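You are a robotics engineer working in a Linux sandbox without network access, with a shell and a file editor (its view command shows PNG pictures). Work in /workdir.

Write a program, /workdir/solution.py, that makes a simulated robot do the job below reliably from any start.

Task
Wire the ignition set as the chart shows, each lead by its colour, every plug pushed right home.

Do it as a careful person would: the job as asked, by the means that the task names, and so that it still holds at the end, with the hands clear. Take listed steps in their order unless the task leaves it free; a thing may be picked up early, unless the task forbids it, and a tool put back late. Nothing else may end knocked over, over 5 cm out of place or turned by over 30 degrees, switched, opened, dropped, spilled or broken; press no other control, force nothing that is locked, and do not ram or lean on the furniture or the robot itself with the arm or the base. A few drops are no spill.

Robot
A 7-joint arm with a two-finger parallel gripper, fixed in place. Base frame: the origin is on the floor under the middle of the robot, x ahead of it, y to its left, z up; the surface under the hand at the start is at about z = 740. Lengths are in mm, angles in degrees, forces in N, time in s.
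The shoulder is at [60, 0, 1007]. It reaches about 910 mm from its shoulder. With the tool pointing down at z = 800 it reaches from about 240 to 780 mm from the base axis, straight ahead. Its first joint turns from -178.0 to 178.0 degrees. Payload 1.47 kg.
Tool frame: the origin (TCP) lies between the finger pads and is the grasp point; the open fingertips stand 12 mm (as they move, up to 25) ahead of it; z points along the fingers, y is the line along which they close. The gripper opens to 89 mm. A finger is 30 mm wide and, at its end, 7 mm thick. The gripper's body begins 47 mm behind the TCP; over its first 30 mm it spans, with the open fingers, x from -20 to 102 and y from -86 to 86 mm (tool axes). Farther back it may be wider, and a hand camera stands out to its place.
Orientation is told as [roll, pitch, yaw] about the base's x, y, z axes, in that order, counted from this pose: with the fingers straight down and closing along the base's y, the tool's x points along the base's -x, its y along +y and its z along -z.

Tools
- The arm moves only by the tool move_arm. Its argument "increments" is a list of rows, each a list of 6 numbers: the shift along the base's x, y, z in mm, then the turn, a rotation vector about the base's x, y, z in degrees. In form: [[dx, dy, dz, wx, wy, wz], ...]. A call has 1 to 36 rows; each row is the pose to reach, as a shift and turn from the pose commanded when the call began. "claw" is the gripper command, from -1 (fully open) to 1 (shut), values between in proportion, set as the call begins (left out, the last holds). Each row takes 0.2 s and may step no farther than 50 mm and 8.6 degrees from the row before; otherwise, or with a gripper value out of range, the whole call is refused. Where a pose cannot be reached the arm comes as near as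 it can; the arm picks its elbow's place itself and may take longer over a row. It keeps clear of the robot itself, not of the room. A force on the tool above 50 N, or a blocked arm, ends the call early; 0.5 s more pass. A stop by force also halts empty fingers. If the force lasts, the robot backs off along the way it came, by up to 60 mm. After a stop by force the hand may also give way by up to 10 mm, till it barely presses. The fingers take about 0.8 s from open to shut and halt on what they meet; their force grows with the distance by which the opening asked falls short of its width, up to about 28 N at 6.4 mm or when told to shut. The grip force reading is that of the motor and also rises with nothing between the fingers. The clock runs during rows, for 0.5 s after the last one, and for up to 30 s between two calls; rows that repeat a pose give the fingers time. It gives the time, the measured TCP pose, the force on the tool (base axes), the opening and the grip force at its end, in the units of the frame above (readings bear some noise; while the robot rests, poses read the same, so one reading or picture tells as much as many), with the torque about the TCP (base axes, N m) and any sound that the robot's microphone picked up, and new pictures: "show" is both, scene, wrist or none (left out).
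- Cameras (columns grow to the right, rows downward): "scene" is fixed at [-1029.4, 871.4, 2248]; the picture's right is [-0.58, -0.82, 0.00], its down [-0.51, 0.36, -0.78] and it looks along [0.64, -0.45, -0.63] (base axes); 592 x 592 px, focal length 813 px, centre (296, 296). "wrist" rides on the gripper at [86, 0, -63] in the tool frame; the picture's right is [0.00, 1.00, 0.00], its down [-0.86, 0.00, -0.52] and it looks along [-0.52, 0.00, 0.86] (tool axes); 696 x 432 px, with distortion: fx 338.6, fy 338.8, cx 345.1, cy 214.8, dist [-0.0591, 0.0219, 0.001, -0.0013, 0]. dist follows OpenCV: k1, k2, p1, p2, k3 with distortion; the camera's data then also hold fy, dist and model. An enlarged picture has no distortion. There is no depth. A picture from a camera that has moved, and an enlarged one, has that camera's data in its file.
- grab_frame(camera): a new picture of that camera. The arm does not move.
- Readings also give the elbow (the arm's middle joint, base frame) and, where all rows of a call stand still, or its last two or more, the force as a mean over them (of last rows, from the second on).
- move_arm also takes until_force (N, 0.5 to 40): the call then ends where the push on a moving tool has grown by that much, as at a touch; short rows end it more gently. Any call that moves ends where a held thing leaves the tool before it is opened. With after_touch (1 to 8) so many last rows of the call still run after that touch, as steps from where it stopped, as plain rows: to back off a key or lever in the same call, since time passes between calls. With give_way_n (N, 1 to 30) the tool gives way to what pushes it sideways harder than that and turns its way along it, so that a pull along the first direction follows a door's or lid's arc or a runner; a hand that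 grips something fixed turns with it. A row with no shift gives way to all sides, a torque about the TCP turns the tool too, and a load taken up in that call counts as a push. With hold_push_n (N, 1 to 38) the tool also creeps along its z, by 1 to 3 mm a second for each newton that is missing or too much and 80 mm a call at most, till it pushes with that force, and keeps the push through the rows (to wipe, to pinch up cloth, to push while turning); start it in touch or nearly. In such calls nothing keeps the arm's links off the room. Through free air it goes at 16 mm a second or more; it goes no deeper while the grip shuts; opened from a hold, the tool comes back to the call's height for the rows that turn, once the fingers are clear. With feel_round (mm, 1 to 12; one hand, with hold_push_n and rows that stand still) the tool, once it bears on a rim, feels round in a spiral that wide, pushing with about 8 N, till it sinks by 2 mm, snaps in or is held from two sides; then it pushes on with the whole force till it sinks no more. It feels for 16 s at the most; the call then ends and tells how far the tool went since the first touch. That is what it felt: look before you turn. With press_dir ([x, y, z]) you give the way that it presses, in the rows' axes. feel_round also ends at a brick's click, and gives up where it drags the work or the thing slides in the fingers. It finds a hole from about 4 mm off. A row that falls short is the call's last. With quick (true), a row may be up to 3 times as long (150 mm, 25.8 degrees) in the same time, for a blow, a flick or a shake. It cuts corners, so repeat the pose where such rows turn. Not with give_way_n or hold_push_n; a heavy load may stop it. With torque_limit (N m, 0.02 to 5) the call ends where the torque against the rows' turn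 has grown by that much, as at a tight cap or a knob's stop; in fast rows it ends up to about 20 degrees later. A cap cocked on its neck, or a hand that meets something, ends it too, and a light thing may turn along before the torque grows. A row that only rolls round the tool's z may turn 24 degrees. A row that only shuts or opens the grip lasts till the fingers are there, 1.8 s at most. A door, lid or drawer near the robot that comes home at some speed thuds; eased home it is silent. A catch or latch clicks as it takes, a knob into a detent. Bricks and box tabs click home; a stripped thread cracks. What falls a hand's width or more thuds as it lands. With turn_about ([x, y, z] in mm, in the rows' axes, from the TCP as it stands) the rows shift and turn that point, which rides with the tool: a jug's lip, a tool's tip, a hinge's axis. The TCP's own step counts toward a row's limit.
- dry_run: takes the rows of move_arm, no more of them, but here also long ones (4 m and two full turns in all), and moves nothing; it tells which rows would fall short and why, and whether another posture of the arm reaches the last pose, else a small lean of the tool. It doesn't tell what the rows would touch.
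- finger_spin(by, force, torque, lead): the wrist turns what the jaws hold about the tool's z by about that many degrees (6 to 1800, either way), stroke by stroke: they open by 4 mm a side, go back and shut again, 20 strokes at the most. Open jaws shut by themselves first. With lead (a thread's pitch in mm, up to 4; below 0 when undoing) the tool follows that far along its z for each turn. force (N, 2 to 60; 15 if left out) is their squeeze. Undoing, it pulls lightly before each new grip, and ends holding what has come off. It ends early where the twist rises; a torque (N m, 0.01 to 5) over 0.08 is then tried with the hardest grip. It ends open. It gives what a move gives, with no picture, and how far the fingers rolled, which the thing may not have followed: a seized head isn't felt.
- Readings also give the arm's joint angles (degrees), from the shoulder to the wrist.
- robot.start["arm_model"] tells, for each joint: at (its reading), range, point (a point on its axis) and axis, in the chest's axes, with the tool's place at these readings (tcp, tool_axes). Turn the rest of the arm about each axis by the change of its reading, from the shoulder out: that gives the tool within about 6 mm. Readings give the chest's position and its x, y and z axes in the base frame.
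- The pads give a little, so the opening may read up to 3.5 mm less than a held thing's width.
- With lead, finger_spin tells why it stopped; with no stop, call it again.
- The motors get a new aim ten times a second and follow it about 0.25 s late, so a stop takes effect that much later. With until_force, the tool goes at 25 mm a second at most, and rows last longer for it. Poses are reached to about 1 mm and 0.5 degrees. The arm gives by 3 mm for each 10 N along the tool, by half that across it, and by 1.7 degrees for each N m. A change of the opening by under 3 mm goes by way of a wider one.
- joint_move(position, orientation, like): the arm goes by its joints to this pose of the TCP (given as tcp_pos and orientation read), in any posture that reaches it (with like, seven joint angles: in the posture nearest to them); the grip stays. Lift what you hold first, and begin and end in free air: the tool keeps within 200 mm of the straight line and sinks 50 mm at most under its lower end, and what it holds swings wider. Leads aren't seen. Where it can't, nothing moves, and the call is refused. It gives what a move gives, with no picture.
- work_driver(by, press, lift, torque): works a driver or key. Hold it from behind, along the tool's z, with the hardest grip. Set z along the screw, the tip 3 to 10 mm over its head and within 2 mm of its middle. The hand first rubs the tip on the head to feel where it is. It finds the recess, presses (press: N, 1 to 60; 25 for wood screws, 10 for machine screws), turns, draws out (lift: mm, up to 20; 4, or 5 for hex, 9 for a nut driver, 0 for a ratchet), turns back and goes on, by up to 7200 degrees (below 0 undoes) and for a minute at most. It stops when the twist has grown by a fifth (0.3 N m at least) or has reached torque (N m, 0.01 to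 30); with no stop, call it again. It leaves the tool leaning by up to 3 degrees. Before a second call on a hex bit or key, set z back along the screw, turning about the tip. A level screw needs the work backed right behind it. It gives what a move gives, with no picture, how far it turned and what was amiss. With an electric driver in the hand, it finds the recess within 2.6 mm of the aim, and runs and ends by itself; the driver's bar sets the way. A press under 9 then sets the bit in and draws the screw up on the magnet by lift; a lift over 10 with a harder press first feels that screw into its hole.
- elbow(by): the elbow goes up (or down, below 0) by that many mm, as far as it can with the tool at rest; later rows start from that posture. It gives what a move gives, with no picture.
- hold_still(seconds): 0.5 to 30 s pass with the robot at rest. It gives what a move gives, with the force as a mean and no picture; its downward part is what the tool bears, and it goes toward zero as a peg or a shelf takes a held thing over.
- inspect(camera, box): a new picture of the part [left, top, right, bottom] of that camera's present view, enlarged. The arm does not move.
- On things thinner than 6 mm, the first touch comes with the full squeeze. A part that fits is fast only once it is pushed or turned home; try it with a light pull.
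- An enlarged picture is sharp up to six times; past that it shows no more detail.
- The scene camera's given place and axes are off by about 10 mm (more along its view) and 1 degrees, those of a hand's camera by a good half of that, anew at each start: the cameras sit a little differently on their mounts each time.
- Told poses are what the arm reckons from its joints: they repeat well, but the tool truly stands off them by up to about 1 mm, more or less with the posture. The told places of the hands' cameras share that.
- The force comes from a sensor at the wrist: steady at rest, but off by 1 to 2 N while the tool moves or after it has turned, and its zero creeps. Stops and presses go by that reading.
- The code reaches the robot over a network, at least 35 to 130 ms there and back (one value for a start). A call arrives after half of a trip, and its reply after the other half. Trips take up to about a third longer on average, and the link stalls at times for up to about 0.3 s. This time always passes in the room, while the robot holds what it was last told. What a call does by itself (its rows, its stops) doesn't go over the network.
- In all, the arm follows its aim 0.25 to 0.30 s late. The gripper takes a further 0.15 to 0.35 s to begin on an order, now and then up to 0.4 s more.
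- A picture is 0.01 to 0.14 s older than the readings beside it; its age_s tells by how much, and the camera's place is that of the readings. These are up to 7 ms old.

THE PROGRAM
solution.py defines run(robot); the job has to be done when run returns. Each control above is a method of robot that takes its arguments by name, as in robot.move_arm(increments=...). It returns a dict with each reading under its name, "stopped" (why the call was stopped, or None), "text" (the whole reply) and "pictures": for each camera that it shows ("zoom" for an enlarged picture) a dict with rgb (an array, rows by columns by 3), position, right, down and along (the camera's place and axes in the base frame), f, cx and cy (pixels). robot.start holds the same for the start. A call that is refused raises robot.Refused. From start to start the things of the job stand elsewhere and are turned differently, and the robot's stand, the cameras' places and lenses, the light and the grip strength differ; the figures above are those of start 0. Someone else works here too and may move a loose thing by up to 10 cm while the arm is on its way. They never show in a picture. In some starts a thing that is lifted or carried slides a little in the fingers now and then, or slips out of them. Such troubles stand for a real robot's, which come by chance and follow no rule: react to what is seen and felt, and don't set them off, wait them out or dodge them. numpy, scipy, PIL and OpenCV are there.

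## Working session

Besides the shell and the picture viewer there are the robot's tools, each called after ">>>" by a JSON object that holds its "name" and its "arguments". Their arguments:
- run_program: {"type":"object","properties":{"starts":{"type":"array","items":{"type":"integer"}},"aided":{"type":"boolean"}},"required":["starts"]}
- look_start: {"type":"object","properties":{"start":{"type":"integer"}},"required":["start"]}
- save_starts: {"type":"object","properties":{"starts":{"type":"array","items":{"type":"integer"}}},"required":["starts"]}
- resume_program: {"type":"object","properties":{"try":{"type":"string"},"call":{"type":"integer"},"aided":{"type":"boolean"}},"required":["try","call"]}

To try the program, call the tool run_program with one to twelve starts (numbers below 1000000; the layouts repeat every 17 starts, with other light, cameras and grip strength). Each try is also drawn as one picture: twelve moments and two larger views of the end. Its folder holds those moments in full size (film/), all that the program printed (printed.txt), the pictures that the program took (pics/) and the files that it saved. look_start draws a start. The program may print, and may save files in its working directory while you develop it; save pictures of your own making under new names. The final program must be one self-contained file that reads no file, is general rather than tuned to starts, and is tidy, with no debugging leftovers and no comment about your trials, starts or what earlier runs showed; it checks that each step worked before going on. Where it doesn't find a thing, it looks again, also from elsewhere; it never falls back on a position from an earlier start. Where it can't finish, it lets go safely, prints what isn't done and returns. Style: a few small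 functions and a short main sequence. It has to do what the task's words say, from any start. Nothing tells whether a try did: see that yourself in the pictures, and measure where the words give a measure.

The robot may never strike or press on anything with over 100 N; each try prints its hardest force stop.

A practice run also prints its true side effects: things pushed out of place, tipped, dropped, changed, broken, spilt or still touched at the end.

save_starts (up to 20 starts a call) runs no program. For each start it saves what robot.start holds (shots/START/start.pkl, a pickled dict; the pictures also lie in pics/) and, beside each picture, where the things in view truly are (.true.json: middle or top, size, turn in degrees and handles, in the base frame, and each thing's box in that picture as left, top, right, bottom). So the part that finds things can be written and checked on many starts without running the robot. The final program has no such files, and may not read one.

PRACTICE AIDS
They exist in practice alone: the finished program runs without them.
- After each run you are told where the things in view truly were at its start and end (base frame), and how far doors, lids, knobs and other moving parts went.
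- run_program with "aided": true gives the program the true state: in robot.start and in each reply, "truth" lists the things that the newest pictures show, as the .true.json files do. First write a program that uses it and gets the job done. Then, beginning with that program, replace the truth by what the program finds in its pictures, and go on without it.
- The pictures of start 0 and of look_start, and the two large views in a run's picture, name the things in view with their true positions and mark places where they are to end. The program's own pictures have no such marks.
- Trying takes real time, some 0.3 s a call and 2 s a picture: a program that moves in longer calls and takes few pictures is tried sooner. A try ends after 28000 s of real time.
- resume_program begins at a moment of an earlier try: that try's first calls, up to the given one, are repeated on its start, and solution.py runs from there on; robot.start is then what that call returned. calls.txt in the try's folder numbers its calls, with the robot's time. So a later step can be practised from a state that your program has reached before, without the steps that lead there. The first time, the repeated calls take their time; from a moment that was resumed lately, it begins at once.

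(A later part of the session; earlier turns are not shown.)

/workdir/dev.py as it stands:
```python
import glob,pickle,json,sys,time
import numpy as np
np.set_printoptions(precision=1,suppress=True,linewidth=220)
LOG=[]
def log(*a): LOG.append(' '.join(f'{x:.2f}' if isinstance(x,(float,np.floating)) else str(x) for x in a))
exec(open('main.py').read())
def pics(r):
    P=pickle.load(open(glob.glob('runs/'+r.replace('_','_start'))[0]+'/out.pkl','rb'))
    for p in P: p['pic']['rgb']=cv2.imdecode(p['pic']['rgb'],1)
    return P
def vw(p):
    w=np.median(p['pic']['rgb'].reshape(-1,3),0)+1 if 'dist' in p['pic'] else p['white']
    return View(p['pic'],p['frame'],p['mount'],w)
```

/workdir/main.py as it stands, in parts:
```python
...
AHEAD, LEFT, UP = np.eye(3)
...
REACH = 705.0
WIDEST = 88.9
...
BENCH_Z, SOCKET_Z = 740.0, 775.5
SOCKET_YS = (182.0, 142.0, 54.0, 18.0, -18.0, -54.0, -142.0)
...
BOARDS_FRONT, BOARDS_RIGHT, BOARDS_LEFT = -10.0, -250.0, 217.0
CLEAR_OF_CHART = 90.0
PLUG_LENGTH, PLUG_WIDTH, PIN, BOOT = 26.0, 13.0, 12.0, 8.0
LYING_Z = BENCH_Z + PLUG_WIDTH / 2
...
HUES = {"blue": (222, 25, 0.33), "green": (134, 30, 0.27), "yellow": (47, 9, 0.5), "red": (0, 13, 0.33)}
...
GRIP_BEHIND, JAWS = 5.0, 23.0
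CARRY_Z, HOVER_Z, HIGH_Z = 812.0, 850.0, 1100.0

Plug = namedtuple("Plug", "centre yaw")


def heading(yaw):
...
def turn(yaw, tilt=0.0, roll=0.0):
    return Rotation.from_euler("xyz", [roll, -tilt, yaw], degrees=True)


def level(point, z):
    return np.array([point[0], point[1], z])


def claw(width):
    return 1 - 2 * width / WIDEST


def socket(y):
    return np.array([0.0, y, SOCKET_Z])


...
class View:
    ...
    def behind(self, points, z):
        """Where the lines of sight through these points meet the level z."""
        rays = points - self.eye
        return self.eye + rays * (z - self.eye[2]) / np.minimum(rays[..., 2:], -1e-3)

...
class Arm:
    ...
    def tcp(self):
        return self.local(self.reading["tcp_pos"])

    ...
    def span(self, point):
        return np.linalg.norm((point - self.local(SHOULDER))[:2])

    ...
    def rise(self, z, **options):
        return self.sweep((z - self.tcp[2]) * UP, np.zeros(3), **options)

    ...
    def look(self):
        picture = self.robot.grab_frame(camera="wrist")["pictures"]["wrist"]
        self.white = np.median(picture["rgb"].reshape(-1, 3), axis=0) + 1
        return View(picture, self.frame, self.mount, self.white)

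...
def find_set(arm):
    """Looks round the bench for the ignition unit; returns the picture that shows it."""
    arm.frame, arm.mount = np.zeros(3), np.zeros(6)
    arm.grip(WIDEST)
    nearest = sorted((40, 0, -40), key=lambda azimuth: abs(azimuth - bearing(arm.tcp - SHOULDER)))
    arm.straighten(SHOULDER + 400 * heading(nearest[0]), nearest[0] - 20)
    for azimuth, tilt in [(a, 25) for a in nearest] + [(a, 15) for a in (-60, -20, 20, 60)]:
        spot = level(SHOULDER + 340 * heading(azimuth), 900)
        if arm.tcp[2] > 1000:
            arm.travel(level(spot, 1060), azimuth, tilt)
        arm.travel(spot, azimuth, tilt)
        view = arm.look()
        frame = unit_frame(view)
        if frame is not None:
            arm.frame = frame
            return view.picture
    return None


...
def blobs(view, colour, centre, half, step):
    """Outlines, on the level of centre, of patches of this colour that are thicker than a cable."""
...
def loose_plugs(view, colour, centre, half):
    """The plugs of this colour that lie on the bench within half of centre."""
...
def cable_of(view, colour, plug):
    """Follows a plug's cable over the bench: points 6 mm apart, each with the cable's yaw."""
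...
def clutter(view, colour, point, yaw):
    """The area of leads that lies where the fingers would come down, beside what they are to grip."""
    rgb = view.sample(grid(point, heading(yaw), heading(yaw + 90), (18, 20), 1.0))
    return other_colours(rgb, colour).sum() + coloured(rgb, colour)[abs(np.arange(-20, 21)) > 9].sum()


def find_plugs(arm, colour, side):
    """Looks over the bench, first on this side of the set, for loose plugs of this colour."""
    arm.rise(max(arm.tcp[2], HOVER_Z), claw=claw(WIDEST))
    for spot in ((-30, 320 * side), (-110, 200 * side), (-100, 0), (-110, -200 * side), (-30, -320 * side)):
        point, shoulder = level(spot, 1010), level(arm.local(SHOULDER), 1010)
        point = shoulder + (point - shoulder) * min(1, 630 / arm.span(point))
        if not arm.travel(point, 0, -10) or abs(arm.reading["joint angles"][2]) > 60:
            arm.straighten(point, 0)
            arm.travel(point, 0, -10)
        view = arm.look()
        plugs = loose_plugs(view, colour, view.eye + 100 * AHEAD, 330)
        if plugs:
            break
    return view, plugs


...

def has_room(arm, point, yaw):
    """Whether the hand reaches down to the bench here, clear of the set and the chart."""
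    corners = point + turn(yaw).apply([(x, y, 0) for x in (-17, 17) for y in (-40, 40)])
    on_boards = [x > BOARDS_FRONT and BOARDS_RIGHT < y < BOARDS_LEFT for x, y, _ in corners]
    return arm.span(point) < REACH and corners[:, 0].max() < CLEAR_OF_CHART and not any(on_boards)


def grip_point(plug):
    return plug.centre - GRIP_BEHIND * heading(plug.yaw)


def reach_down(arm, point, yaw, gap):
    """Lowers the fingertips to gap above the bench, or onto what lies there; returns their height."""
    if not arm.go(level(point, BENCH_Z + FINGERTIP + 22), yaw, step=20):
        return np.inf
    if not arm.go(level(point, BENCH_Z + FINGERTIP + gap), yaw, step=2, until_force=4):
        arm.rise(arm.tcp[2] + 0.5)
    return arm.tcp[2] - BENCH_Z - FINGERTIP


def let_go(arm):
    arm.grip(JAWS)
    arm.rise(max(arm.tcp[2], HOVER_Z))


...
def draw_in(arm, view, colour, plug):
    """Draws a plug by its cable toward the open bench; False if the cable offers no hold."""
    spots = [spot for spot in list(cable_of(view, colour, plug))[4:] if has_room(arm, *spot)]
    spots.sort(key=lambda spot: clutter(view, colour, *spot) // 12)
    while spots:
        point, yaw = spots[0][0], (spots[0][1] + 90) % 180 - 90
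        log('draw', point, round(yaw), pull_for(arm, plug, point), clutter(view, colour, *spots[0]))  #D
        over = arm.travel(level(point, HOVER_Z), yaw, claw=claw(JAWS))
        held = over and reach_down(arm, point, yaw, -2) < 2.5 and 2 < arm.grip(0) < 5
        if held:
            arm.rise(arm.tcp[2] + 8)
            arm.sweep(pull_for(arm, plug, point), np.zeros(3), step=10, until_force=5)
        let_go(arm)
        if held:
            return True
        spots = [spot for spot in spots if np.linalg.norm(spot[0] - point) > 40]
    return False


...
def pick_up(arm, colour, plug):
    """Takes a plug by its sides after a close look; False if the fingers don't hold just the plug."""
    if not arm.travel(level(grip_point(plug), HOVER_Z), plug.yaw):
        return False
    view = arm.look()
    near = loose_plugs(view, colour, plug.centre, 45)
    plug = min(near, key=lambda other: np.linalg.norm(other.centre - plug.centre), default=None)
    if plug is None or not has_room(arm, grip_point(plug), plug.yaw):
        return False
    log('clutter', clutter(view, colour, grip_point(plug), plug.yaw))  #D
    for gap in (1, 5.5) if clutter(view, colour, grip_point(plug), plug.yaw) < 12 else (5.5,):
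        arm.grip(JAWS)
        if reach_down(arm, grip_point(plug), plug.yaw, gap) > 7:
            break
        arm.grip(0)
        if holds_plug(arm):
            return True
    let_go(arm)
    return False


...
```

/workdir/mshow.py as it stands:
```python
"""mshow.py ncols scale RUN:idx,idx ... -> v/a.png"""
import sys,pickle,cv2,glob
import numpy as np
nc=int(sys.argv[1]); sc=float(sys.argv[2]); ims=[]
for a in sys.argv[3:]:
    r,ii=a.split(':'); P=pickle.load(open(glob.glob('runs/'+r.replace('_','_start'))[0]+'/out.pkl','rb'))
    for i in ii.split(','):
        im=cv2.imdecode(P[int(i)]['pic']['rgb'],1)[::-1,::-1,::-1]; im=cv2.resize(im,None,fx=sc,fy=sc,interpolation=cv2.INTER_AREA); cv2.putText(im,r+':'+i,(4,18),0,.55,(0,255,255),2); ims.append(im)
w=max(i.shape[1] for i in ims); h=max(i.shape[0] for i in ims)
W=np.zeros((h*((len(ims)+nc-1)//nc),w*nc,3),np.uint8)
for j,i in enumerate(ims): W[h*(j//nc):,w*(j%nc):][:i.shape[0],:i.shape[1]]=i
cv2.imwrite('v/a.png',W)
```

>>> {"name": "run_program", "arguments": {"starts": [102,105,107,109,110,113,114,115,116,118], "aided": true}}

```text
start 102: the program ran to its end; ended at 463 s after 277 calls; force stops 0; side effects: none; picture: runs/016_start102/film.png
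truly, at the start (base frame, mm): red lead middle [480.0, 258.0, 743.0]; red plug middle [578.0, 273.0, 746.0], turned -67.0 degrees; red plug middle [599.0, 225.0, 746.0], turned -67.0 degrees; blue lead middle [285.0, 221.0, 743.0]; blue plug middle [401.0, 249.0, 746.0], turned -89.0 degrees; blue plug middle [402.0, 197.0, 746.0], turned -89.0 degrees; yellow lead middle [327.0, -418.0, 743.0]; yellow plug middle [444.0, -394.0, 746.0], turned -91.0 degrees; yellow plug middle [443.0, -446.0, 746.0], turned -91.0 degrees; green lead middle [343.0, -306.0, 745.0]; green plug middle [491.0, -316.0, 746.0], turned -97.0 degrees; wiring chart middle [708.0, -67.0, 873.0], turned -73.0 degrees
truly, at the end (base frame, mm): red lead middle [292.0, 22.0, 761.0]; red plug middle [382.0, -70.0, 776.0], turned -90.0 degrees; red plug middle [382.0, 130.0, 776.0], turned -90.0 degrees; blue lead middle [284.0, 20.0, 759.0]; blue plug middle [382.0, 2.0, 776.0], turned -90.0 degrees; blue plug middle [382.0, 90.0, 776.0], turned -90.0 degrees; yellow lead middle [276.0, -164.0, 757.0]; yellow plug middle [382.0, -194.0, 776.0], turned -90.0 degrees; yellow plug middle [382.0, -106.0, 776.0], turned -90.0 degrees; green lead middle [332.0, -164.0, 762.0]; green plug middle [382.0, -34.0, 776.0], turned -90.0 degrees; wiring chart middle [708.0, -67.0, 873.0], turned -73.0 degrees
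truly, parts that move: brown mailer right inner wall turns from 90 (shut) to 0 (open) degrees: -0 at the start, -0 to -0 on the way, -0 at the end; brown mailer right wall top turns from 90 (shut) to 0 (open) degrees: -0 at the start, -0 to -0 on the way, -0 at the end; brown mailer right outer wall turns from 90 (shut) to 0 (open) degrees: -0 at the start, -0 to -0 on the way, -0 at the end; brown mailer right back ear turns from 90 (shut) to 0 (open) degrees: 0 at the start, 0 to 0 on the way, 0 at the end; brown mailer right front ear turns from 90 (shut) to 0 (open) degrees: -0 at the start, -0 to -0 on the way, -0 at the end

start 105: the program ran to its end; ended at 479 s after 300 calls; force stops 0; side effects: none; picture: runs/016_start105/film.png
truly, at the start (base frame, mm): red lead middle [536.0, 316.0, 743.0]; red plug middle [647.0, 355.0, 746.0], turned -79.0 degrees; red plug middle [657.0, 304.0, 746.0], turned -79.0 degrees; blue lead middle [324.0, 259.0, 743.0]; blue plug middle [422.0, 328.0, 746.0], turned -67.0 degrees; blue plug middle [442.0, 280.0, 747.0], turned -67.0 degrees; yellow lead middle [345.0, -267.0, 743.0]; yellow plug middle [464.0, -282.0, 746.0], turned -110.0 degrees; yellow plug middle [446.0, -331.0, 746.0], turned -110.0 degrees; green lead middle [397.0, -228.0, 747.0]; green plug middle [549.0, -273.0, 746.0], turned -97.0 degrees; wiring chart middle [702.0, -2.0, 873.0], turned -93.0 degrees
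truly, at the end (base frame, mm): red lead middle [342.0, 131.0, 762.0]; red plug middle [432.0, 30.0, 776.0], turned -90.0 degrees; red plug middle [432.0, 230.0, 776.0], turned -90.0 degrees; blue lead middle [325.0, 136.0, 759.0]; blue plug middle [432.0, 102.0, 776.0], turned -90.0 degrees; blue plug middle [432.0, 190.0, 776.0], turned -90.0 degrees; yellow lead middle [325.0, -54.0, 758.0]; yellow plug middle [432.0, -94.0, 776.0], turned -90.0 degrees; yellow plug middle [432.0, -6.0, 776.0], turned -90.0 degrees; green lead middle [382.0, -65.0, 758.0]; green plug middle [432.0, 66.0, 776.0], turned -90.0 degrees; wiring chart middle [702.0, -2.0, 873.0], turned -93.0 degrees
truly, parts that move: brown mailer right inner wall turns from 90 (shut) to 0 (open) degrees: -0 at the start, -0 to -0 on the way, -0 at the end; brown mailer right wall top turns from 90 (shut) to 0 (open) degrees: -0 at the start, -0 to -0 on the way, -0 at the end; brown mailer right outer wall turns from 90 (shut) to 0 (open) degrees: -0 at the start, -0 to -0 on the way, -0 at the end; brown mailer right front ear turns from 90 (shut) to 0 (open) degrees: -0 at the start, -0 to -0 on the way, -0 at the end; brown mailer right back ear turns from 90 (shut) to 0 (open) degrees: 0 at the start, 0 to 0 on the way, 0 at the end

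start 107: the program ran to its end; ended at 415 s after 252 calls; force stops 0; side effects: none; picture: runs/016_start107/film.png
truly, at the start (base frame, mm): red lead middle [136.0, 736.0, 743.0]; red plug middle [240.0, 796.0, 746.0], turned -72.0 degrees; red plug middle [256.0, 746.0, 746.0], turned -72.0 degrees; blue lead middle [17.0, 523.0, 743.0]; blue plug middle [99.0, 610.0, 746.0], turned -56.0 degrees; blue plug middle [128.0, 567.0, 746.0], turned -56.0 degrees; yellow lead middle [501.0, 15.0, 743.0]; yellow plug middle [561.0, 118.0, 746.0], turned -43.0 degrees; yellow plug middle [600.0, 83.0, 746.0], turned -43.0 degrees; green lead middle [451.0, 150.0, 745.0]; green plug middle [567.0, 226.0, 746.0], turned -38.0 degrees; wiring chart middle [451.0, 564.0, 873.0], turned -45.0 degrees
truly, at the end (base frame, mm): red lead middle [182.0, 368.0, 762.0]; red plug middle [319.0, 362.0, 776.0], turned -45.0 degrees; red plug middle [178.0, 503.0, 776.0], turned -45.0 degrees; blue lead middle [169.0, 361.0, 759.0]; blue plug middle [269.0, 413.0, 776.0], turned -45.0 degrees; blue plug middle [206.0, 475.0, 776.0], turned -45.0 degrees; yellow lead middle [309.0, 223.0, 758.0]; yellow plug middle [407.0, 274.0, 776.0], turned -45.0 degrees; yellow plug middle [345.0, 336.0, 776.0], turned -45.0 degrees; green lead middle [342.0, 257.0, 767.0]; green plug middle [294.0, 387.0, 776.0], turned -45.0 degrees; wiring chart middle [451.0, 564.0, 873.0], turned -45.0 degrees
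truly, parts that move: brown mailer right inner wall turns from 90 (shut) to 0 (open) degrees: -0 at the start, -0 to -0 on the way, -0 at the end; brown mailer right wall top turns from 90 (shut) to 0 (open) degrees: -0 at the start, -0 to -0 on the way, -0 at the end; brown mailer right outer wall turns from 90 (shut) to 0 (open) degrees: -0 at the start, -0 to -0 on the way, -0 at the end; brown mailer right front ear turns from 90 (shut) to 0 (open) degrees: -0 at the start, -0 to -0 on the way, -0 at the end; brown mailer right back ear turns from 90 (shut) to 0 (open) degrees: 0 at the start, 0 to 0 on the way, 0 at the end

start 109: the program ran to its end; ended at 443 s after 277 calls; force stops 0; side effects: none; picture: runs/016_start109/film.png
truly, at the start (base frame, mm): red lead middle [-57.0, 611.0, 742.0]; red plug middle [-10.0, 721.0, 746.0], turned -35.0 degrees; red plug middle [32.0, 691.0, 746.0], turned -35.0 degrees; blue lead middle [127.0, 674.0, 743.0]; blue plug middle [219.0, 751.0, 746.0], turned -63.0 degrees; blue plug middle [243.0, 705.0, 746.0], turned -63.0 degrees; yellow lead middle [613.0, 208.0, 743.0]; yellow plug middle [650.0, 322.0, 746.0], turned -31.0 degrees; yellow plug middle [695.0, 295.0, 746.0], turned -31.0 degrees; green lead middle [467.0, 240.0, 745.0]; green plug middle [581.0, 343.0, 746.0], turned -46.0 degrees
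truly, at the end (base frame, mm): red lead middle [183.0, 441.0, 762.0]; red plug middle [320.0, 432.0, 776.0], turned -45.0 degrees; red plug middle [178.0, 574.0, 776.0], turned -45.0 degrees; blue lead middle [167.0, 433.0, 759.0]; blue plug middle [269.0, 483.0, 776.0], turned -45.0 degrees; blue plug middle [206.0, 546.0, 776.0], turned -45.0 degrees; yellow lead middle [313.0, 291.0, 757.0]; yellow plug middle [407.0, 345.0, 776.0], turned -45.0 degrees; yellow plug middle [345.0, 407.0, 776.0], turned -45.0 degrees; green lead middle [351.0, 332.0, 762.0]; green plug middle [294.0, 458.0, 776.0], turned -45.0 degrees; wiring chart middle [531.0, 677.0, 873.0], turned -38.0 degrees
truly, parts that move: brown mailer right inner wall turns from 90 (shut) to 0 (open) degrees: -0 at the start, -0 to -0 on the way, -0 at the end; brown mailer right wall top turns from 90 (shut) to 0 (open) degrees: -0 at the start, -0 to -0 on the way, -0 at the end; brown mailer right outer wall turns from 90 (shut) to 0 (open) degrees: -0 at the start, -0 to -0 on the way, -0 at the end; brown mailer right front ear turns from 90 (shut) to 0 (open) degrees: -0 at the start, -0 to -0 on the way, -0 at the end; brown mailer right back ear turns from 90 (shut) to 0 (open) degrees: 0 at the start, 0 to 0 on the way, 0 at the end; brown mailer right lid wing turns from 90 (shut) to 0 (open) degrees: 0 at the start, 0 to 0 on the way, 0 at the end

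start 110: the program ran to its end; ended at 399 s after 245 calls; force stops 0; side effects: none; picture: runs/016_start110/film.png
truly, at the start (base frame, mm): red lead middle [118.0, 470.0, 743.0]; red plug middle [206.0, 552.0, 746.0], turned -61.0 degrees; red plug middle [231.0, 508.0, 746.0], turned -63.0 degrees; blue lead middle [204.0, 501.0, 743.0]; blue plug middle [306.0, 566.0, 746.0], turned -70.0 degrees; blue plug middle [323.0, 516.0, 746.0], turned -69.0 degrees; yellow lead middle [684.0, -96.0, 743.0]; yellow plug middle [723.0, 17.0, 746.0], turned -31.0 degrees; yellow plug middle [767.0, -10.0, 746.0], turned -31.0 degrees; green lead middle [607.0, 22.0, 745.0]; green plug middle [734.0, 110.0, 746.0], turned -52.0 degrees; wiring chart middle [643.0, 372.0, 873.0], turned -49.0 degrees
truly, at the end (base frame, mm): red lead middle [324.0, 229.0, 761.0]; red plug middle [461.0, 220.0, 776.0], turned -45.0 degrees; red plug middle [319.0, 362.0, 776.0], turned -45.0 degrees; blue lead middle [308.0, 222.0, 759.0]; blue plug middle [410.0, 271.0, 777.0], turned -45.0 degrees; blue plug middle [348.0, 333.0, 776.0], turned -45.0 degrees; yellow lead middle [446.0, 84.0, 758.0]; yellow plug middle [548.0, 133.0, 776.0], turned -45.0 degrees; yellow plug middle [486.0, 195.0, 776.0], turned -45.0 degrees; green lead middle [488.0, 141.0, 766.0]; green plug middle [435.0, 246.0, 776.0], turned -45.0 degrees; wiring chart middle [643.0, 372.0, 873.0], turned -49.0 degrees
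truly, parts that move: brown mailer right inner wall turns from 90 (shut) to 0 (open) degrees: -0 at the start, -0 to -0 on the way, -0 at the end; brown mailer right wall top turns from 90 (shut) to 0 (open) degrees: -0 at the start, -0 to -0 on the way, -0 at the end; brown mailer right outer wall turns from 90 (shut) to 0 (open) degrees: -0 at the start, -0 to -0 on the way, -0 at the end; brown mailer right back ear turns from 90 (shut) to 0 (open) degrees: 0 at the start, 0 to 0 on the way, 0 at the end; brown mailer right front ear turns from 90 (shut) to 0 (open) degrees: -0 at the start, -0 to -0 on the way, -0 at the end

start 113: the program ran to its end; ended at 442 s after 257 calls; force stops 0; side effects: none; picture: runs/016_start113/film.png
truly, at the start (base frame, mm): red lead middle [402.0, 373.0, 743.0]; red plug middle [504.0, 425.0, 746.0], turned -78.0 degrees; red plug middle [527.0, 376.0, 746.0], turned -79.0 degrees; blue lead middle [395.0, 321.0, 743.0]; blue plug middle [529.0, 296.0, 746.0], turned -108.0 degrees; blue plug middle [471.0, 256.0, 746.0], turned -101.0 degrees; yellow lead middle [660.0, -247.0, 743.0]; yellow plug middle [783.0, -249.0, 746.0], turned -128.0 degrees; yellow plug middle [751.0, -290.0, 746.0], turned -128.0 degrees; green lead middle [483.0, -208.0, 745.0]; green plug middle [624.0, -216.0, 746.0], turned -88.0 degrees
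truly, at the end (base frame, mm): red lead middle [478.0, 174.0, 759.0]; red plug middle [532.0, 30.0, 776.0], turned -90.0 degrees; red plug middle [532.0, 230.0, 776.0], turned -90.0 degrees; blue lead middle [443.0, 124.0, 760.0]; blue plug middle [532.0, 102.0, 776.0], turned -91.0 degrees; blue plug middle [532.0, 190.0, 776.0], turned -90.0 degrees; yellow lead middle [427.0, -44.0, 758.0]; yellow plug middle [532.0, -94.0, 776.0], turned -90.0 degrees; yellow plug middle [532.0, -6.0, 776.0], turned -90.0 degrees; green lead middle [494.0, -46.0, 765.0]; green plug middle [532.0, 66.0, 776.0], turned -90.0 degrees; wiring chart middle [838.0, 63.0, 873.0], turned -103.0 degrees
truly, parts that move: brown mailer right inner wall turns from 90 (shut) to 0 (open) degrees: -0 at the start, -0 to -0 on the way, -0 at the end; brown mailer right wall top turns from 90 (shut) to 0 (open) degrees: -0 at the start, -0 to -0 on the way, -0 at the end; brown mailer right front ear turns from 90 (shut) to 0 (open) degrees: -0 at the start, -0 to -0 on the way, -0 at the end; brown mailer right outer wall turns from 90 (shut) to 0 (open) degrees: -0 at the start, -0 to -0 on the way, -0 at the end; brown mailer right back ear turns from 90 (shut) to 0 (open) degrees: 0 at the start, 0 to 0 on the way, 0 at the end; brown mailer right lid wing turns from 90 (shut) to 0 (open) degrees: 0 at the start, 0 to 0 on the way, 0 at the end

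start 114: the program ran to its end; ended at 407 s after 249 calls; force stops 0; side effects: none; picture: runs/016_start114/film.png
truly, at the start (base frame, mm): red lead middle [117.0, 440.0, 742.0]; red plug middle [135.0, 559.0, 746.0], turned -21.0 degrees; red plug middle [184.0, 541.0, 746.0], turned -21.0 degrees; blue lead middle [215.0, 413.0, 743.0]; blue plug middle [267.0, 521.0, 746.0], turned -39.0 degrees; blue plug middle [308.0, 489.0, 746.0], turned -39.0 degrees; yellow lead middle [761.0, 142.0, 743.0]; yellow plug middle [842.0, 233.0, 746.0], turned -60.0 degrees; yellow plug middle [868.0, 188.0, 746.0], turned -60.0 degrees; green lead middle [627.0, 95.0, 745.0]; green plug middle [762.0, 188.0, 746.0], turned -50.0 degrees
truly, at the end (base frame, mm): red lead middle [325.0, 300.0, 762.0]; red plug middle [461.0, 291.0, 776.0], turned -45.0 degrees; red plug middle [320.0, 432.0, 776.0], turned -45.0 degrees; blue lead middle [308.0, 292.0, 759.0]; blue plug middle [410.0, 342.0, 776.0], turned -45.0 degrees; blue plug middle [348.0, 404.0, 776.0], turned -45.0 degrees; yellow lead middle [450.0, 152.0, 760.0]; yellow plug middle [548.0, 203.0, 776.0], turned -45.0 degrees; yellow plug middle [486.0, 266.0, 776.0], turned -45.0 degrees; green lead middle [481.0, 186.0, 769.0]; green plug middle [435.0, 316.0, 776.0], turned -45.0 degrees; wiring chart middle [662.0, 429.0, 873.0], turned -45.0 degrees
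truly, parts that move: brown mailer right inner wall turns from 90 (shut) to 0 (open) degrees: -0 at the start, -0 to -0 on the way, -0 at the end; brown mailer right wall top turns from 90 (shut) to 0 (open) degrees: -0 at the start, -0 to -0 on the way, -0 at the end; brown mailer right outer wall turns from 90 (shut) to 0 (open) degrees: -0 at the start, -0 to -0 on the way, -0 at the end; brown mailer right back ear turns from 90 (shut) to 0 (open) degrees: 0 at the start, 0 to 0 on the way, 0 at the end; brown mailer right front ear turns from 90 (shut) to 0 (open) degrees: -0 at the start, -0 to -0 on the way, -0 at the end; brown mailer right lid wing turns from 90 (shut) to 0 (open) degrees: 0 at the start, 0 to 0 on the way, 0 at the end

start 115: the program ran to its end; ended at 451 s after 277 calls; force stops 0; side effects: none; picture: runs/016_start115/film.png
truly, at the start (base frame, mm): red lead middle [528.0, 275.0, 743.0]; red plug middle [624.0, 346.0, 746.0], turned -66.0 degrees; red plug middle [645.0, 299.0, 746.0], turned -66.0 degrees; blue lead middle [538.0, 182.0, 743.0]; blue plug middle [636.0, 230.0, 746.0], turned -60.0 degrees; blue plug middle [663.0, 185.0, 746.0], turned -60.0 degrees; yellow lead middle [577.0, -408.0, 743.0]; yellow plug middle [693.0, -379.0, 746.0], turned -89.0 degrees; yellow plug middle [694.0, -431.0, 746.0], turned -89.0 degrees; green lead middle [482.0, -307.0, 745.0]; green plug middle [622.0, -311.0, 746.0], turned -86.0 degrees
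truly, at the end (base frame, mm): red lead middle [442.0, 32.0, 761.0]; red plug middle [532.0, -70.0, 776.0], turned -90.0 degrees; red plug middle [532.0, 130.0, 776.0], turned -90.0 degrees; blue lead middle [426.0, 39.0, 758.0]; blue plug middle [532.0, 2.0, 776.0], turned -90.0 degrees; blue plug middle [532.0, 90.0, 776.0], turned -90.0 degrees; yellow lead middle [425.0, -156.0, 759.0]; yellow plug middle [532.0, -194.0, 776.0], turned -90.0 degrees; yellow plug middle [532.0, -106.0, 776.0], turned -90.0 degrees; green lead middle [494.0, -146.0, 766.0]; green plug middle [532.0, -34.0, 776.0], turned -90.0 degrees; wiring chart middle [837.0, 37.0, 873.0], turned -82.0 degrees
truly, parts that move: brown mailer right inner wall turns from 90 (shut) to 0 (open) degrees: -0 at the start, -0 to -0 on the way, -0 at the end; brown mailer right wall top turns from 90 (shut) to 0 (open) degrees: -0 at the start, -0 to -0 on the way, -0 at the end; brown mailer right outer wall turns from 90 (shut) to 0 (open) degrees: -0 at the start, -0 to -0 on the way, -0 at the end; brown mailer right back ear turns from 90 (shut) to 0 (open) degrees: 0 at the start, 0 to 0 on the way, 0 at the end; brown mailer right front ear turns from 90 (shut) to 0 (open) degrees: -0 at the start, -0 to -0 on the way, -0 at the end

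start 116: the program ran to its end; ended at 434 s after 264 calls; force stops 0; side effects: none; picture: runs/016_start116/film.png
truly, at the start (base frame, mm): red lead middle [272.0, 621.0, 742.0]; red plug middle [346.0, 709.0, 746.0], turned -43.0 degrees; red plug middle [384.0, 673.0, 746.0], turned -43.0 degrees; blue lead middle [311.0, 492.0, 742.0]; blue plug middle [318.0, 610.0, 747.0], turned -11.0 degrees; blue plug middle [369.0, 599.0, 746.0], turned -11.0 degrees; yellow lead middle [644.0, 49.0, 743.0]; yellow plug middle [725.0, 137.0, 746.0], turned -55.0 degrees; yellow plug middle [755.0, 94.0, 746.0], turned -55.0 degrees; green lead middle [638.0, 134.0, 746.0]
truly, at the end (base frame, mm): red lead middle [361.0, 335.0, 764.0]; red plug middle [496.0, 326.0, 776.0], turned -45.0 degrees; red plug middle [355.0, 468.0, 776.0], turned -45.0 degrees; blue lead middle [334.0, 338.0, 757.0]; blue plug middle [445.0, 377.0, 776.0], turned -45.0 degrees; blue plug middle [383.0, 440.0, 776.0], turned -45.0 degrees; yellow lead middle [487.0, 186.0, 757.0]; yellow plug middle [584.0, 239.0, 776.0], turned -45.0 degrees; yellow plug middle [522.0, 301.0, 776.0], turned -45.0 degrees; green lead middle [527.0, 225.0, 762.0]; green plug middle [471.0, 352.0, 776.0], turned -45.0 degrees; wiring chart middle [732.0, 499.0, 873.0], turned -37.0 degrees
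truly, parts that move: brown mailer right inner wall turns from 90 (shut) to 0 (open) degrees: -0 at the start, -0 to -0 on the way, -0 at the end; brown mailer right wall top turns from 90 (shut) to 0 (open) degrees: -0 at the start, -0 to -0 on the way, -0 at the end; brown mailer right outer wall turns from 90 (shut) to 0 (open) degrees: -0 at the start, -0 to -0 on the way, -0 at the end; brown mailer right back ear turns from 90 (shut) to 0 (open) degrees: 0 at the start, 0 to 0 on the way, 0 at the end; brown mailer right front ear turns from 90 (shut) to 0 (open) degrees: -0 at the start, -0 to -0 on the way, -0 at the end; brown mailer right lid wing turns from 90 (shut) to 0 (open) degrees: 0 at the start, 0 to 0 on the way, 0 at the end; brown mailer lid turns from 90 (shut) to 0 (open) degrees: -0 at the start, -0 to -0 on the way, -0 at the end

start 118: the program ran to its end; ended at 581 s after 359 calls; force stops 0; side effects: none; picture: runs/016_start118/film.png
truly, at the start (base frame, mm): red lead middle [149.0, 614.0, 743.0]; red plug middle [200.0, 723.0, 746.0], turned -37.0 degrees; red plug middle [241.0, 691.0, 746.0], turned -36.0 degrees; blue lead middle [54.0, 549.0, 744.0]; blue plug middle [156.0, 620.0, 747.0], turned -69.0 degrees; blue plug middle [170.0, 563.0, 747.0], turned -67.0 degrees; yellow lead middle [582.0, 253.0, 743.0]; yellow plug middle [630.0, 362.0, 746.0], turned -36.0 degrees; yellow plug middle [672.0, 331.0, 746.0], turned -37.0 degrees; green lead middle [476.0, 171.0, 746.0]; green plug middle [595.0, 276.0, 746.0], turned -51.0 degrees
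truly, at the end (base frame, mm): red lead middle [182.0, 368.0, 762.0]; red plug middle [319.0, 362.0, 776.0], turned -45.0 degrees; red plug middle [178.0, 503.0, 776.0], turned -45.0 degrees; blue lead middle [171.0, 360.0, 760.0]; blue plug middle [268.0, 413.0, 777.0], turned -45.0 degrees; blue plug middle [206.0, 475.0, 776.0], turned -45.0 degrees; yellow lead middle [528.0, 195.0, 743.0]; yellow plug middle [603.0, 277.0, 746.0], turned -60.0 degrees; yellow plug middle [622.0, 270.0, 746.0], turned -42.0 degrees; green lead middle [353.0, 257.0, 761.0]; green plug middle [294.0, 387.0, 776.0], turned -45.0 degrees; wiring chart middle [482.0, 578.0, 873.0], turned -37.0 degrees
truly, parts that move: brown mailer right inner wall turns from 90 (shut) to 0 (open) degrees: -0 at the start, -0 to -0 on the way, -0 at the end; brown mailer right wall top turns from 90 (shut) to 0 (open) degrees: -0 at the start, -0 to -0 on the way, -0 at the end; brown mailer right outer wall turns from 90 (shut) to 0 (open) degrees: -0 at the start, -0 to -0 on the way, -0 at the end; brown mailer right back ear turns from 90 (shut) to 0 (open) degrees: 0 at the start, 0 to 0 on the way, 0 at the end; brown mailer right front ear turns from 90 (shut) to 0 (open) degrees: -0 at the start, -0 to -0 on the way, -0 at the end
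Not done: no yellow plug is home in socket 7 from the left.
Not done: no yellow plug is home in socket 6 from the left.
```

```bash
cd /workdir; python summ.py 016; grep -n 'yellow\|draw' runs/016_start118/log.txt | head -40 | cut -c1-150
```

```text
102 J D P ok P(c80) ok D D P ok P ok P ok D D D P ok P ok | gaps 14 -1.05 0.19 
105 J D P ok P ok D P(c53) D SHORT@113 J P(c136) D P(c146) ok P ok P ok D D P ok P ok | gaps 14 -0.7 0.08 
107 J P ok P ok J D P ok J P ok P ok D D o3.0@170 P ok D P ok | gaps 14 -0.64 0.14 
109 J D D P ok P ok J D D P ok J D P ok P ok P ok D P ok | gaps 14 -0.82 0.44 
110 J J D P ok D o2.7@65 P ok D P ok P ok P ok J P ok P SLID[-1.9, -1.1]@213 ok | gaps 14 -1.81 0.75 
113 J P ok P ok D P ok J D D D P ok P ok P ok P SLID[-0.2, 1.2]@227 ok | gaps 14 -1.18 0.09 
114 J D P ok P ok D P(c168) SLID[1.5, 1.1]@107 ok D D P ok P ok P ok P ok | gaps 14 -0.84 -0.06 
115 J J D D P ok P(c70) ok D D P ok D P ok P ok D P ok P ok | gaps 14 -0.93 -0.1 
116 J J D D P ok P ok D D P(c176) ok P ok P ok D P ok P ok | gaps 14 -0.65 0.11 
118 J D P ok P(c20) ok J D P(c122) ok J D J D D P ok P ok J J | gaps 20 -0.59 0.45 Not done: no yellow plug is home in socket 7 from the left.
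Not done: no yellow plug is home in socket 6 from the left.
28:   . chart [(('red', 'blue', 'blue', 'green', 'red', 'yellow', 'yellow', 'green'), 68)]
34:   . draw [-68.8 265.9 743. ] -22 [-59.5 -8. 0. ] 0
113:   . draw [-28.6 -290.2 743. ] 8 [-134.8 7.6 0. ] 0
158:   . blob yellow [133.6 -249.3] 0 err 1.68 0.71 boot 0.32 False
159:   . blob yellow [137.9 -294.1] 3 err 1.20 0.71 boot 0.34 False
160:   . draw [-24.9 -257.2 743. ] 4 [-135. 0. 0.] 0
173:   . blob yellow [133.1 -288.3] 127 err -5.23 2.07 boot 1.40 False
176:   . blob yellow [132.9 -288.3] 127 err -4.66 1.76 boot 1.75 False
179:   . blob yellow [132.5 -287.3] -52 err -5.08 2.32 boot 1.59 False
194:   . blob yellow [133.2 -288.2] 128 err -5.23 2.18 boot 1.44 False
197:   . blob yellow [132.6 -288.4] 127 err -4.47 1.68 boot 1.72 False
200:   . blob yellow [132.3 -287.7] -53 err -5.11 2.38 boot 1.64 False
213:   . draw [-23.1 248.8 743. ] -10 [-120. -1.2 0. ] 11
228:   . draw [-29.9 241.9 743. ] 0 [-100. 0. 0.] 0
331:   . blob yellow [133.1 -288.2] 127 err -5.36 2.14 boot 1.38 False
334:   . blob yellow [132.3 -288.1] 127 err -4.63 1.67 boot 1.70 False
337:   . blob yellow [132.4 -288. ] -38 err -5.41 2.86 boot 1.65 False
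352:   . blob yellow [133.2 -288.3] 127 err -5.24 2.10 boot 1.56 False
355:   . blob yellow [132.6 -288.3] 127 err -4.52 1.60 boot 1.71 False
358:   . blob yellow [132.9 -287.8] -53 err -4.96 2.27 boot 1.53 False
396:   . blob yellow [132.8 -288.4] 127 err -5.10 1.88 boot 1.45 False
399:   . blob yellow [133. -288.3] 127 err -4.51 1.57 boot 1.64 False
402:   . blob yellow [132.1 -287.9] -38 err -5.15 2.61 boot 1.68 False
417:   . blob yellow [132.9 -288.3] 127 err -5.02 2.01 boot 1.48 False
420:   . blob yellow [133.4 -288.2] 127 err -4.81 1.85 boot 1.71 False
423:   . blob yellow [133. -288.2] -53 err -4.90 2.19 boot 1.59 False
```

```bash
cd /workdir && sed -n '155,180p' runs/016_start118/log.txt | cut -c1-170; grep -n 'grab_frame' runs/016_start118/log.txt | sed -n '19,24p' | cut -c1-40
```

```text
119 t198 joint0 posit=[520.9067630236364, 135.09489184349007, 1100.0] orien=[0, 0, 44.925394600834636] like=[16.33621806904791, 10, 0, 100, 0, 80, 150] -> [-30. -319.9 11
120 t199 move_4 -> [-30. -319.7 1009.9] y0 t-10 F[0 0 0] o88.8 J[9 8 10 99 -6 82 156] 
121 grab_frame #25 y[139. -292.3 746. ] y5 t90 y[134. -247.8 746. ] y5 t90
   . blob yellow [133.6 -249.3] 0 err 1.68 0.71 boot 0.32 False
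   . blob yellow [137.9 -294.1] 3 err 1.20 0.71 boot 0.34 False
   . draw [-24.9 -257.2 743. ] 4 [-135. 0. 0.] 0
122 t202 move_6 claw=0.48 -> [-24.6 -257.1 850.1] y4 t-0 F[0 0 0] o23.2 J[11 8 12 129 -2 44 156] 
123 t203 move_5 -> [-25.2 -258.3 786.9] y4 t-0 F[0 0 0] o23.2 J[12 16 11 131 -5 34 158] 
124 t206 move_13 until=4 -> [-24.4 -256.8 765.1] y4 t-0 F[0 0 1] o23.2 J[13 19 10 131 -6 31 159] STOP stopped in row 13: the force on the tool changed by as much as was a
125 t207 move_2 -> [-24.5 -256.7 765.2] y4 t-0 F[0 0 0] o23.2 J[13 19 10 131 -6 30 159] 
126 t209 move_4 claw=1 -> [-24.5 -256.7 765.1] y4 t-0 F[0 0 0] o3.7 J[13 19 10 131 -6 31 159] 
127 t210 move_2 -> [-24.6 -256.6 773.5] y4 t-0 F[0 0 0] o3.2 J[13 18 10 131 -6 32 159] 
128 t211 move_15 until=5 -> [-27.2 -256.8 774.1] y4 t-0 F[0 1 0] o3.2 J[13 17 10 132 -6 32 159] STOP stopped in row 2: the force on the tool changed by as much as was ask
129 t213 move_4 claw=0.48 -> [-27. -257. 774.2] y4 t-0 F[0 0 0] o23.2 J[13 17 10 132 -6 32 159] 
130 t214 move_3 -> [-27.1 -256.5 849.6] y4 t-0 F[0 0 0] o23.7 J[12 7 12 130 -2 44 156] 
131 t216 move_2 claw=-1 -> [-27.1 -256.5 849.4] y4 t-0 F[0 0 0] o88.3 J[12 7 12 129 -2 44 156] 
132 t218 move_6 -> [-30.8 -320.4 1011. ] y-0 t-10 F[0 0 0] o88.3 J[10 8 9 99 -6 82 155] 
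133 grab_frame #26 y[128.3 -277.5 746. ] y-15 t90 y[136.8 -295.9 746. ] y3 t90
   . blob yellow [133.1 -288.3] 127 err -5.23 2.07 boot 1.40 False
134 t220 move_5 -> [-110.1 -199.7 1009.1] y0 t-10 F[0 0 0] o88.3 J[15 -15 13 124 0 80 162] 
135 grab_frame #27 g[-12.8 18.6 776. ] y0 t91 b[-12.8 55.4 777. ] y0 t88
   . blob yellow [132.9 -288.3] 127 err -4.66 1.76 boot 1.75 False
136 t222 move_6 -> [-99.6 0.4 1010.1] y-0 t-10 F[0 0 0] o88.3 J[-4 -25 53 122 20 85 175] 
137 grab_frame #28 g[-12.8 18.6 776. ] y0 t91 b[-12.8 55.4 777. ] y0 t88
   . blob yellow [132.5 -287.3] -52 err -5.08 2.32 boot 1.59 False
138 t231 move_36 -> [-99.1 -0.3 1010.1] y-76 t-10 F[0 0 0] o88.3 J[62 -22 -8 132 8 71 -97] 
175:135 grab_frame #27 g[-12.8 18.6 776.
178:137 grab_frame #28 g[-12.8 18.6 776.
183:141 grab_frame #29 b[-12.9 143. 776.
185:143 grab_frame #30 b[-12.9 143. 776.
193:151 grab_frame #31 y[128.3 -277.5 74
196:153 grab_frame #32 g[-12.8 18.6 776.
```

```bash
cd /workdir && python mshow.py 2 1.2 016_118:25,26
```

```text
(no output)
```

View /workdir/v/a.png

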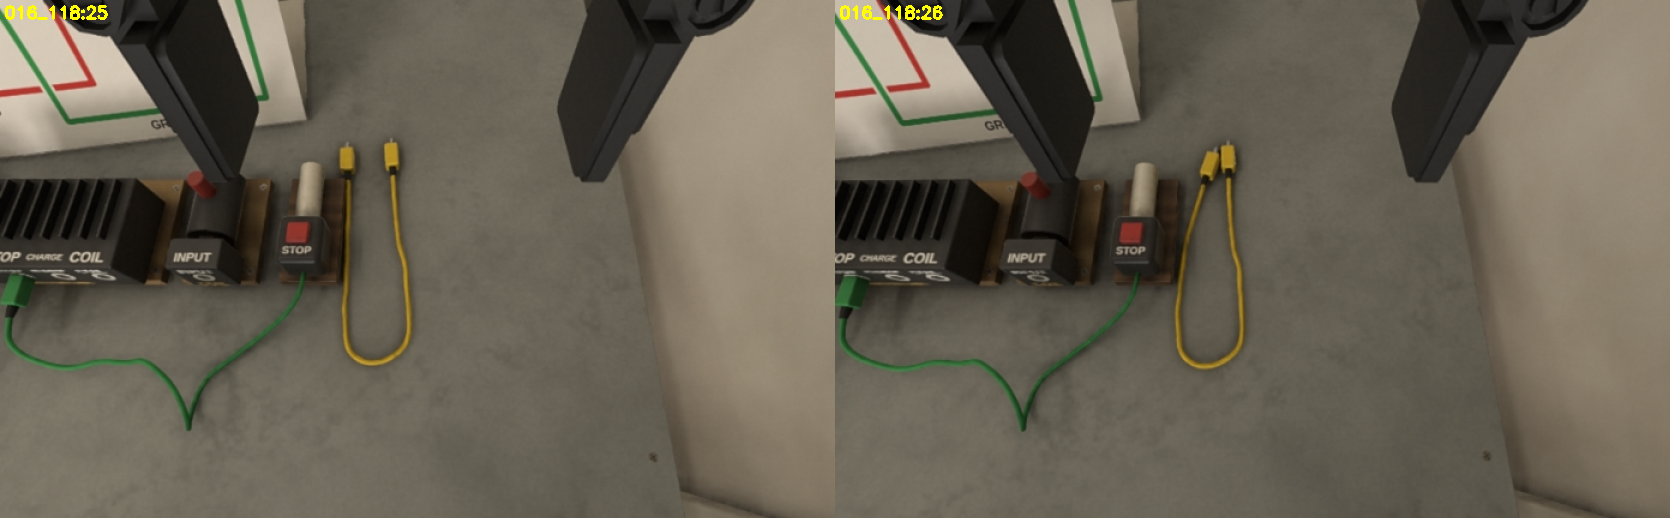

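```bash
cd /workdir && cp main.py main_016.py && python - <<'E'
s=open('main.py').read()
def rep(a,b):
    global s
    assert s.count(a)==1,(s.count(a),a)
    s=s.replace(a,b)
rep('''def find_plugs(arm, colour, side):''','''def has_room(arm, point, yaw):
    """Whether the hand reaches down to the bench here, clear of the set and the chart."""
    corners = point + turn(yaw).apply([(x, y, 0) for x in (-17, 17) for y in (-40, 40)])
    on_boards = [x > BOARDS_FRONT and BOARDS_RIGHT < y < BOARDS_LEFT for x, y, _ in corners]
    return arm.span(point) < REACH and corners[:, 0].max() < CLEAR_OF_CHART and not any(on_boards)


def cable_holds(arm, view, colour, plug):
    """Places and yaws at which a plug's cable can be gripped, the clear ones first."""
    spots = [spot for spot in list(cable_of(view, colour, plug))[4:] if has_room(arm, *spot)]
    return sorted(spots, key=lambda spot: clutter(view, colour, *spot) // CLUTTERED)


def heaped_plugs(arm, view, colour):
    """Rough poses of loose plugs that touch or are partly hidden, by the cables that lead away from them."""
    seats = np.array([socket(y) - PLUG_LENGTH / 2 * AHEAD for y in SOCKET_YS])
    middles = [outline.mean(axis=0) for outline in blobs(view, colour, level(view.eye + 100 * AHEAD, LYING_Z), 330, 0.75)]
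    loose = [middle for middle in middles if np.linalg.norm(seats - view.behind(middle, SOCKET_Z), axis=1).min() > 9]
    guesses = [Plug(middle, yaw) for middle in loose for yaw in range(-180, 180, 30)]
    return [plug for plug in guesses
            if any(clutter(view, colour, *spot) < CLUTTERED for spot in cable_holds(arm, view, colour, plug))]


def find_plugs(arm, colour, side):''')
a=s.rindex('def has_room'); b=s.index('def grip_point')
s=s[:a]+s[b:]
rep('''    spots = [spot for spot in list(cable_of(view, colour, plug))[4:] if has_room(arm, *spot)]
    spots.sort(key=lambda spot: clutter(view, colour, *spot) // 12)
''','''    spots = cable_holds(arm, view, colour, plug)
''')
rep("plug.yaw) < 12 else","plug.yaw) < CLUTTERED else")
rep('''CARRY_Z, HOVER_Z, HIGH_Z = 812.0, 850.0, 1100.0
''','''CARRY_Z, HOVER_Z, HIGH_Z = 812.0, 850.0, 1100.0

# So many square mm of cable under the fingertips are in their way.
CLUTTERED = 12
''')
rep('''    arm.rise(max(arm.tcp[2], HOVER_Z), claw=claw(WIDEST))
    for spot''','''    arm.rise(max(arm.tcp[2], HOVER_Z), claw=claw(WIDEST))
    views = []
    for spot''')
rep('''        view = arm.look()
        plugs = loose_plugs(view, colour, view.eye + 100 * AHEAD, 330)
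        if plugs:
            break
    return view, plugs
''','''        views.append(arm.look())
        plugs = loose_plugs(views[-1], colour, views[-1].eye + 100 * AHEAD, 330)
        if plugs:
            return views[-1], plugs
    for view in views:
        plugs = heaped_plugs(arm, view, colour)
        log('heap', colour, [(p.centre[:2], p.yaw) for p in plugs])  #D
        if plugs:
            break
    return view, plugs
''')
open('main.py','w').write(s)
E
cat > t9.py <<'E'
from dev import *
class A(Arm):
    def __init__(s,p): s.frame=p['frame']
tot=0
for d in sorted(glob.glob('runs/01[56]_start*')):
    r=d[5:].replace('start',''); P=pics(r)
    for i,p in enumerate(P):
        if i>7 and abs(p['tcp'][2]-1010)<5 and 'dist' in p['pic']:
            v=vw(p); tot+=1
            for c in HUES:
                H=heaped_plugs(A(p),v,c)
                T=[t[1] for t in p['truth'] if t[0]==c and t[1][2]<765]
                bad=[h for h in H if min([np.linalg.norm(h.centre-t) for t in T]+[999])>20]
                if bad: print(r,i,c,'false',[(b.centre[:2],b.yaw) for b in bad][:3],len(bad))
                if r=='016_118' and c=='yellow' and i in(26,27,28): print(i,[(h.centre[:2],h.yaw) for h in H])
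print(tot)
E
time python t9.py 2>&1 | cut -c1-200 | tail -40
```

```text
015_10 43 red false [(array([ 49., 482.]), -180), (array([ 49., 482.]), 150)] 2
015_2 9 red false [(array([ 48.6, 484.4]), -180), (array([ 48.6, 484.4]), 150)] 2
015_2 14 red false [(array([ 48.1, 482.6]), -180), (array([ 48.1, 482.6]), 150)] 2
015_2 35 red false [(array([ 86.7, 496.7]), 0), (array([ 86.7, 496.7]), 30), (array([ 86.7, 496.7]), 120)] 5
015_2 36 red false [(array([ 48.8, 484.6]), -180), (array([ 48.8, 484.6]), 150)] 2
015_2 41 red false [(array([ 48.1, 482.6]), -180), (array([ 48.1, 482.6]), 90), (array([ 48.1, 482.6]), 150)] 3
015_9 14 red false [(array([ 48.2, 481.8]), 90)] 1
016_102 9 red false [(array([ 48.5, 480.6]), -180), (array([ 48.5, 480.6]), 150)] 2
016_102 10 red false [(array([ 48.7, 480.9]), -180), (array([ 48.7, 480.9]), 150)] 2
016_102 15 red false [(array([ 47.9, 479.5]), 150)] 1
016_102 37 red false [(array([ 49. , 480.2]), -180)] 1
016_102 38 red false [(array([ 48.2, 481.1]), 150)] 1
016_102 39 red false [(array([ 48.6, 480.3]), -180), (array([ 48.6, 480.3]), 150)] 2
016_102 40 red false [(array([ 48.9, 479.2]), -180)] 1
016_102 45 red false [(array([ 48.9, 481.7]), 150)] 1
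016_105 9 red false [(array([ 51.8, 486.6]), -180), (array([ 51.8, 486.6]), 60), (array([ 51.8, 486.6]), 150)] 3
016_105 15 red false [(array([ 47.8, 482.2]), 150)] 1
016_105 43 red false [(array([ 50. , 483.5]), 60)] 1
016_105 49 red false [(array([ 50.7, 483.7]), -180), (array([ 50.7, 483.7]), 60), (array([ 50.7, 483.7]), 150)] 3
016_110 14 red false [(array([ 49.4, 482.7]), 60)] 1
016_113 38 blue false [(array([-123.1,  110.4]), -180), (array([-123.1,  110.4]), -150), (array([-123.1,  110.4]), 0)] 5
016_114 9 red false [(array([ 48.8, 483.1]), -180), (array([ 48.8, 483.1]), 150)] 2
016_114 10 red false [(array([ 48.8, 483. ]), -180), (array([ 48.8, 483. ]), 150)] 2
016_114 15 red false [(array([ 48.1, 480.8]), -180), (array([ 48.1, 480.8]), 150)] 2
016_114 38 red false [(array([ 48.2, 480.4]), -180), (array([ 48.2, 480.4]), -120), (array([ 48.2, 480.4]), 150)] 3
016_114 43 red false [(array([ 48. , 482.1]), -180), (array([ 48. , 482.1]), 150)] 2
016_115 10 red false [(array([ 99.2, 496.1]), -150)] 1
016_115 40 green false [(array([-3.1,  0.3]), 30)] 1
26 [(array([ 131.6, -287.1]), -30), (array([ 131.6, -287.1]), 30)]
27 [(array([ 129.5, -284.7]), -30), (array([ 129.5, -284.7]), 30), (array([ 129.5, -284.7]), 120)]
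28 [(array([ 130.2, -285.5]), 30)]
016_118 55 red false [(array([-4.6, -0.1]), -30), (array([-4.6, -0.1]), 0)] 2
016_118 58 red false [(array([-160.2,   87.8]), -180), (array([-160.2,   87.8]), -150), (array([-160.2,   87.8]), 150)] 3
016_118 60 red false [(array([-1.5, -0.2]), -30)] 1
016_118 63 red false [(array([-159.9,   87.1]), -180), (array([-159.9,   87.1]), -150), (array([-159.9,   87.1]), 150)] 3
016_118 72 red false [(array([-2.3, -0.3]), -30)] 1
016_118 75 red false [(array([-158.9,   86.5]), -180), (array([-158.9,   86.5]), -150), (array([-158.9,   86.5]), 150)] 3
016_118 76 blue false [(array([-137.8,   73.6]), -150), (array([-137.8,   73.6]), 30), (array([-137.8,   73.6]), 60)] 4
016_118 80 red false [(array([-159.3,   87.5]), -180), (array([-159.3,   87.5]), -150), (array([-159.3,   87.5]), 150)] 3
227
real	3m42.063s
user	3m38.291s
sys	0m22.017s
```

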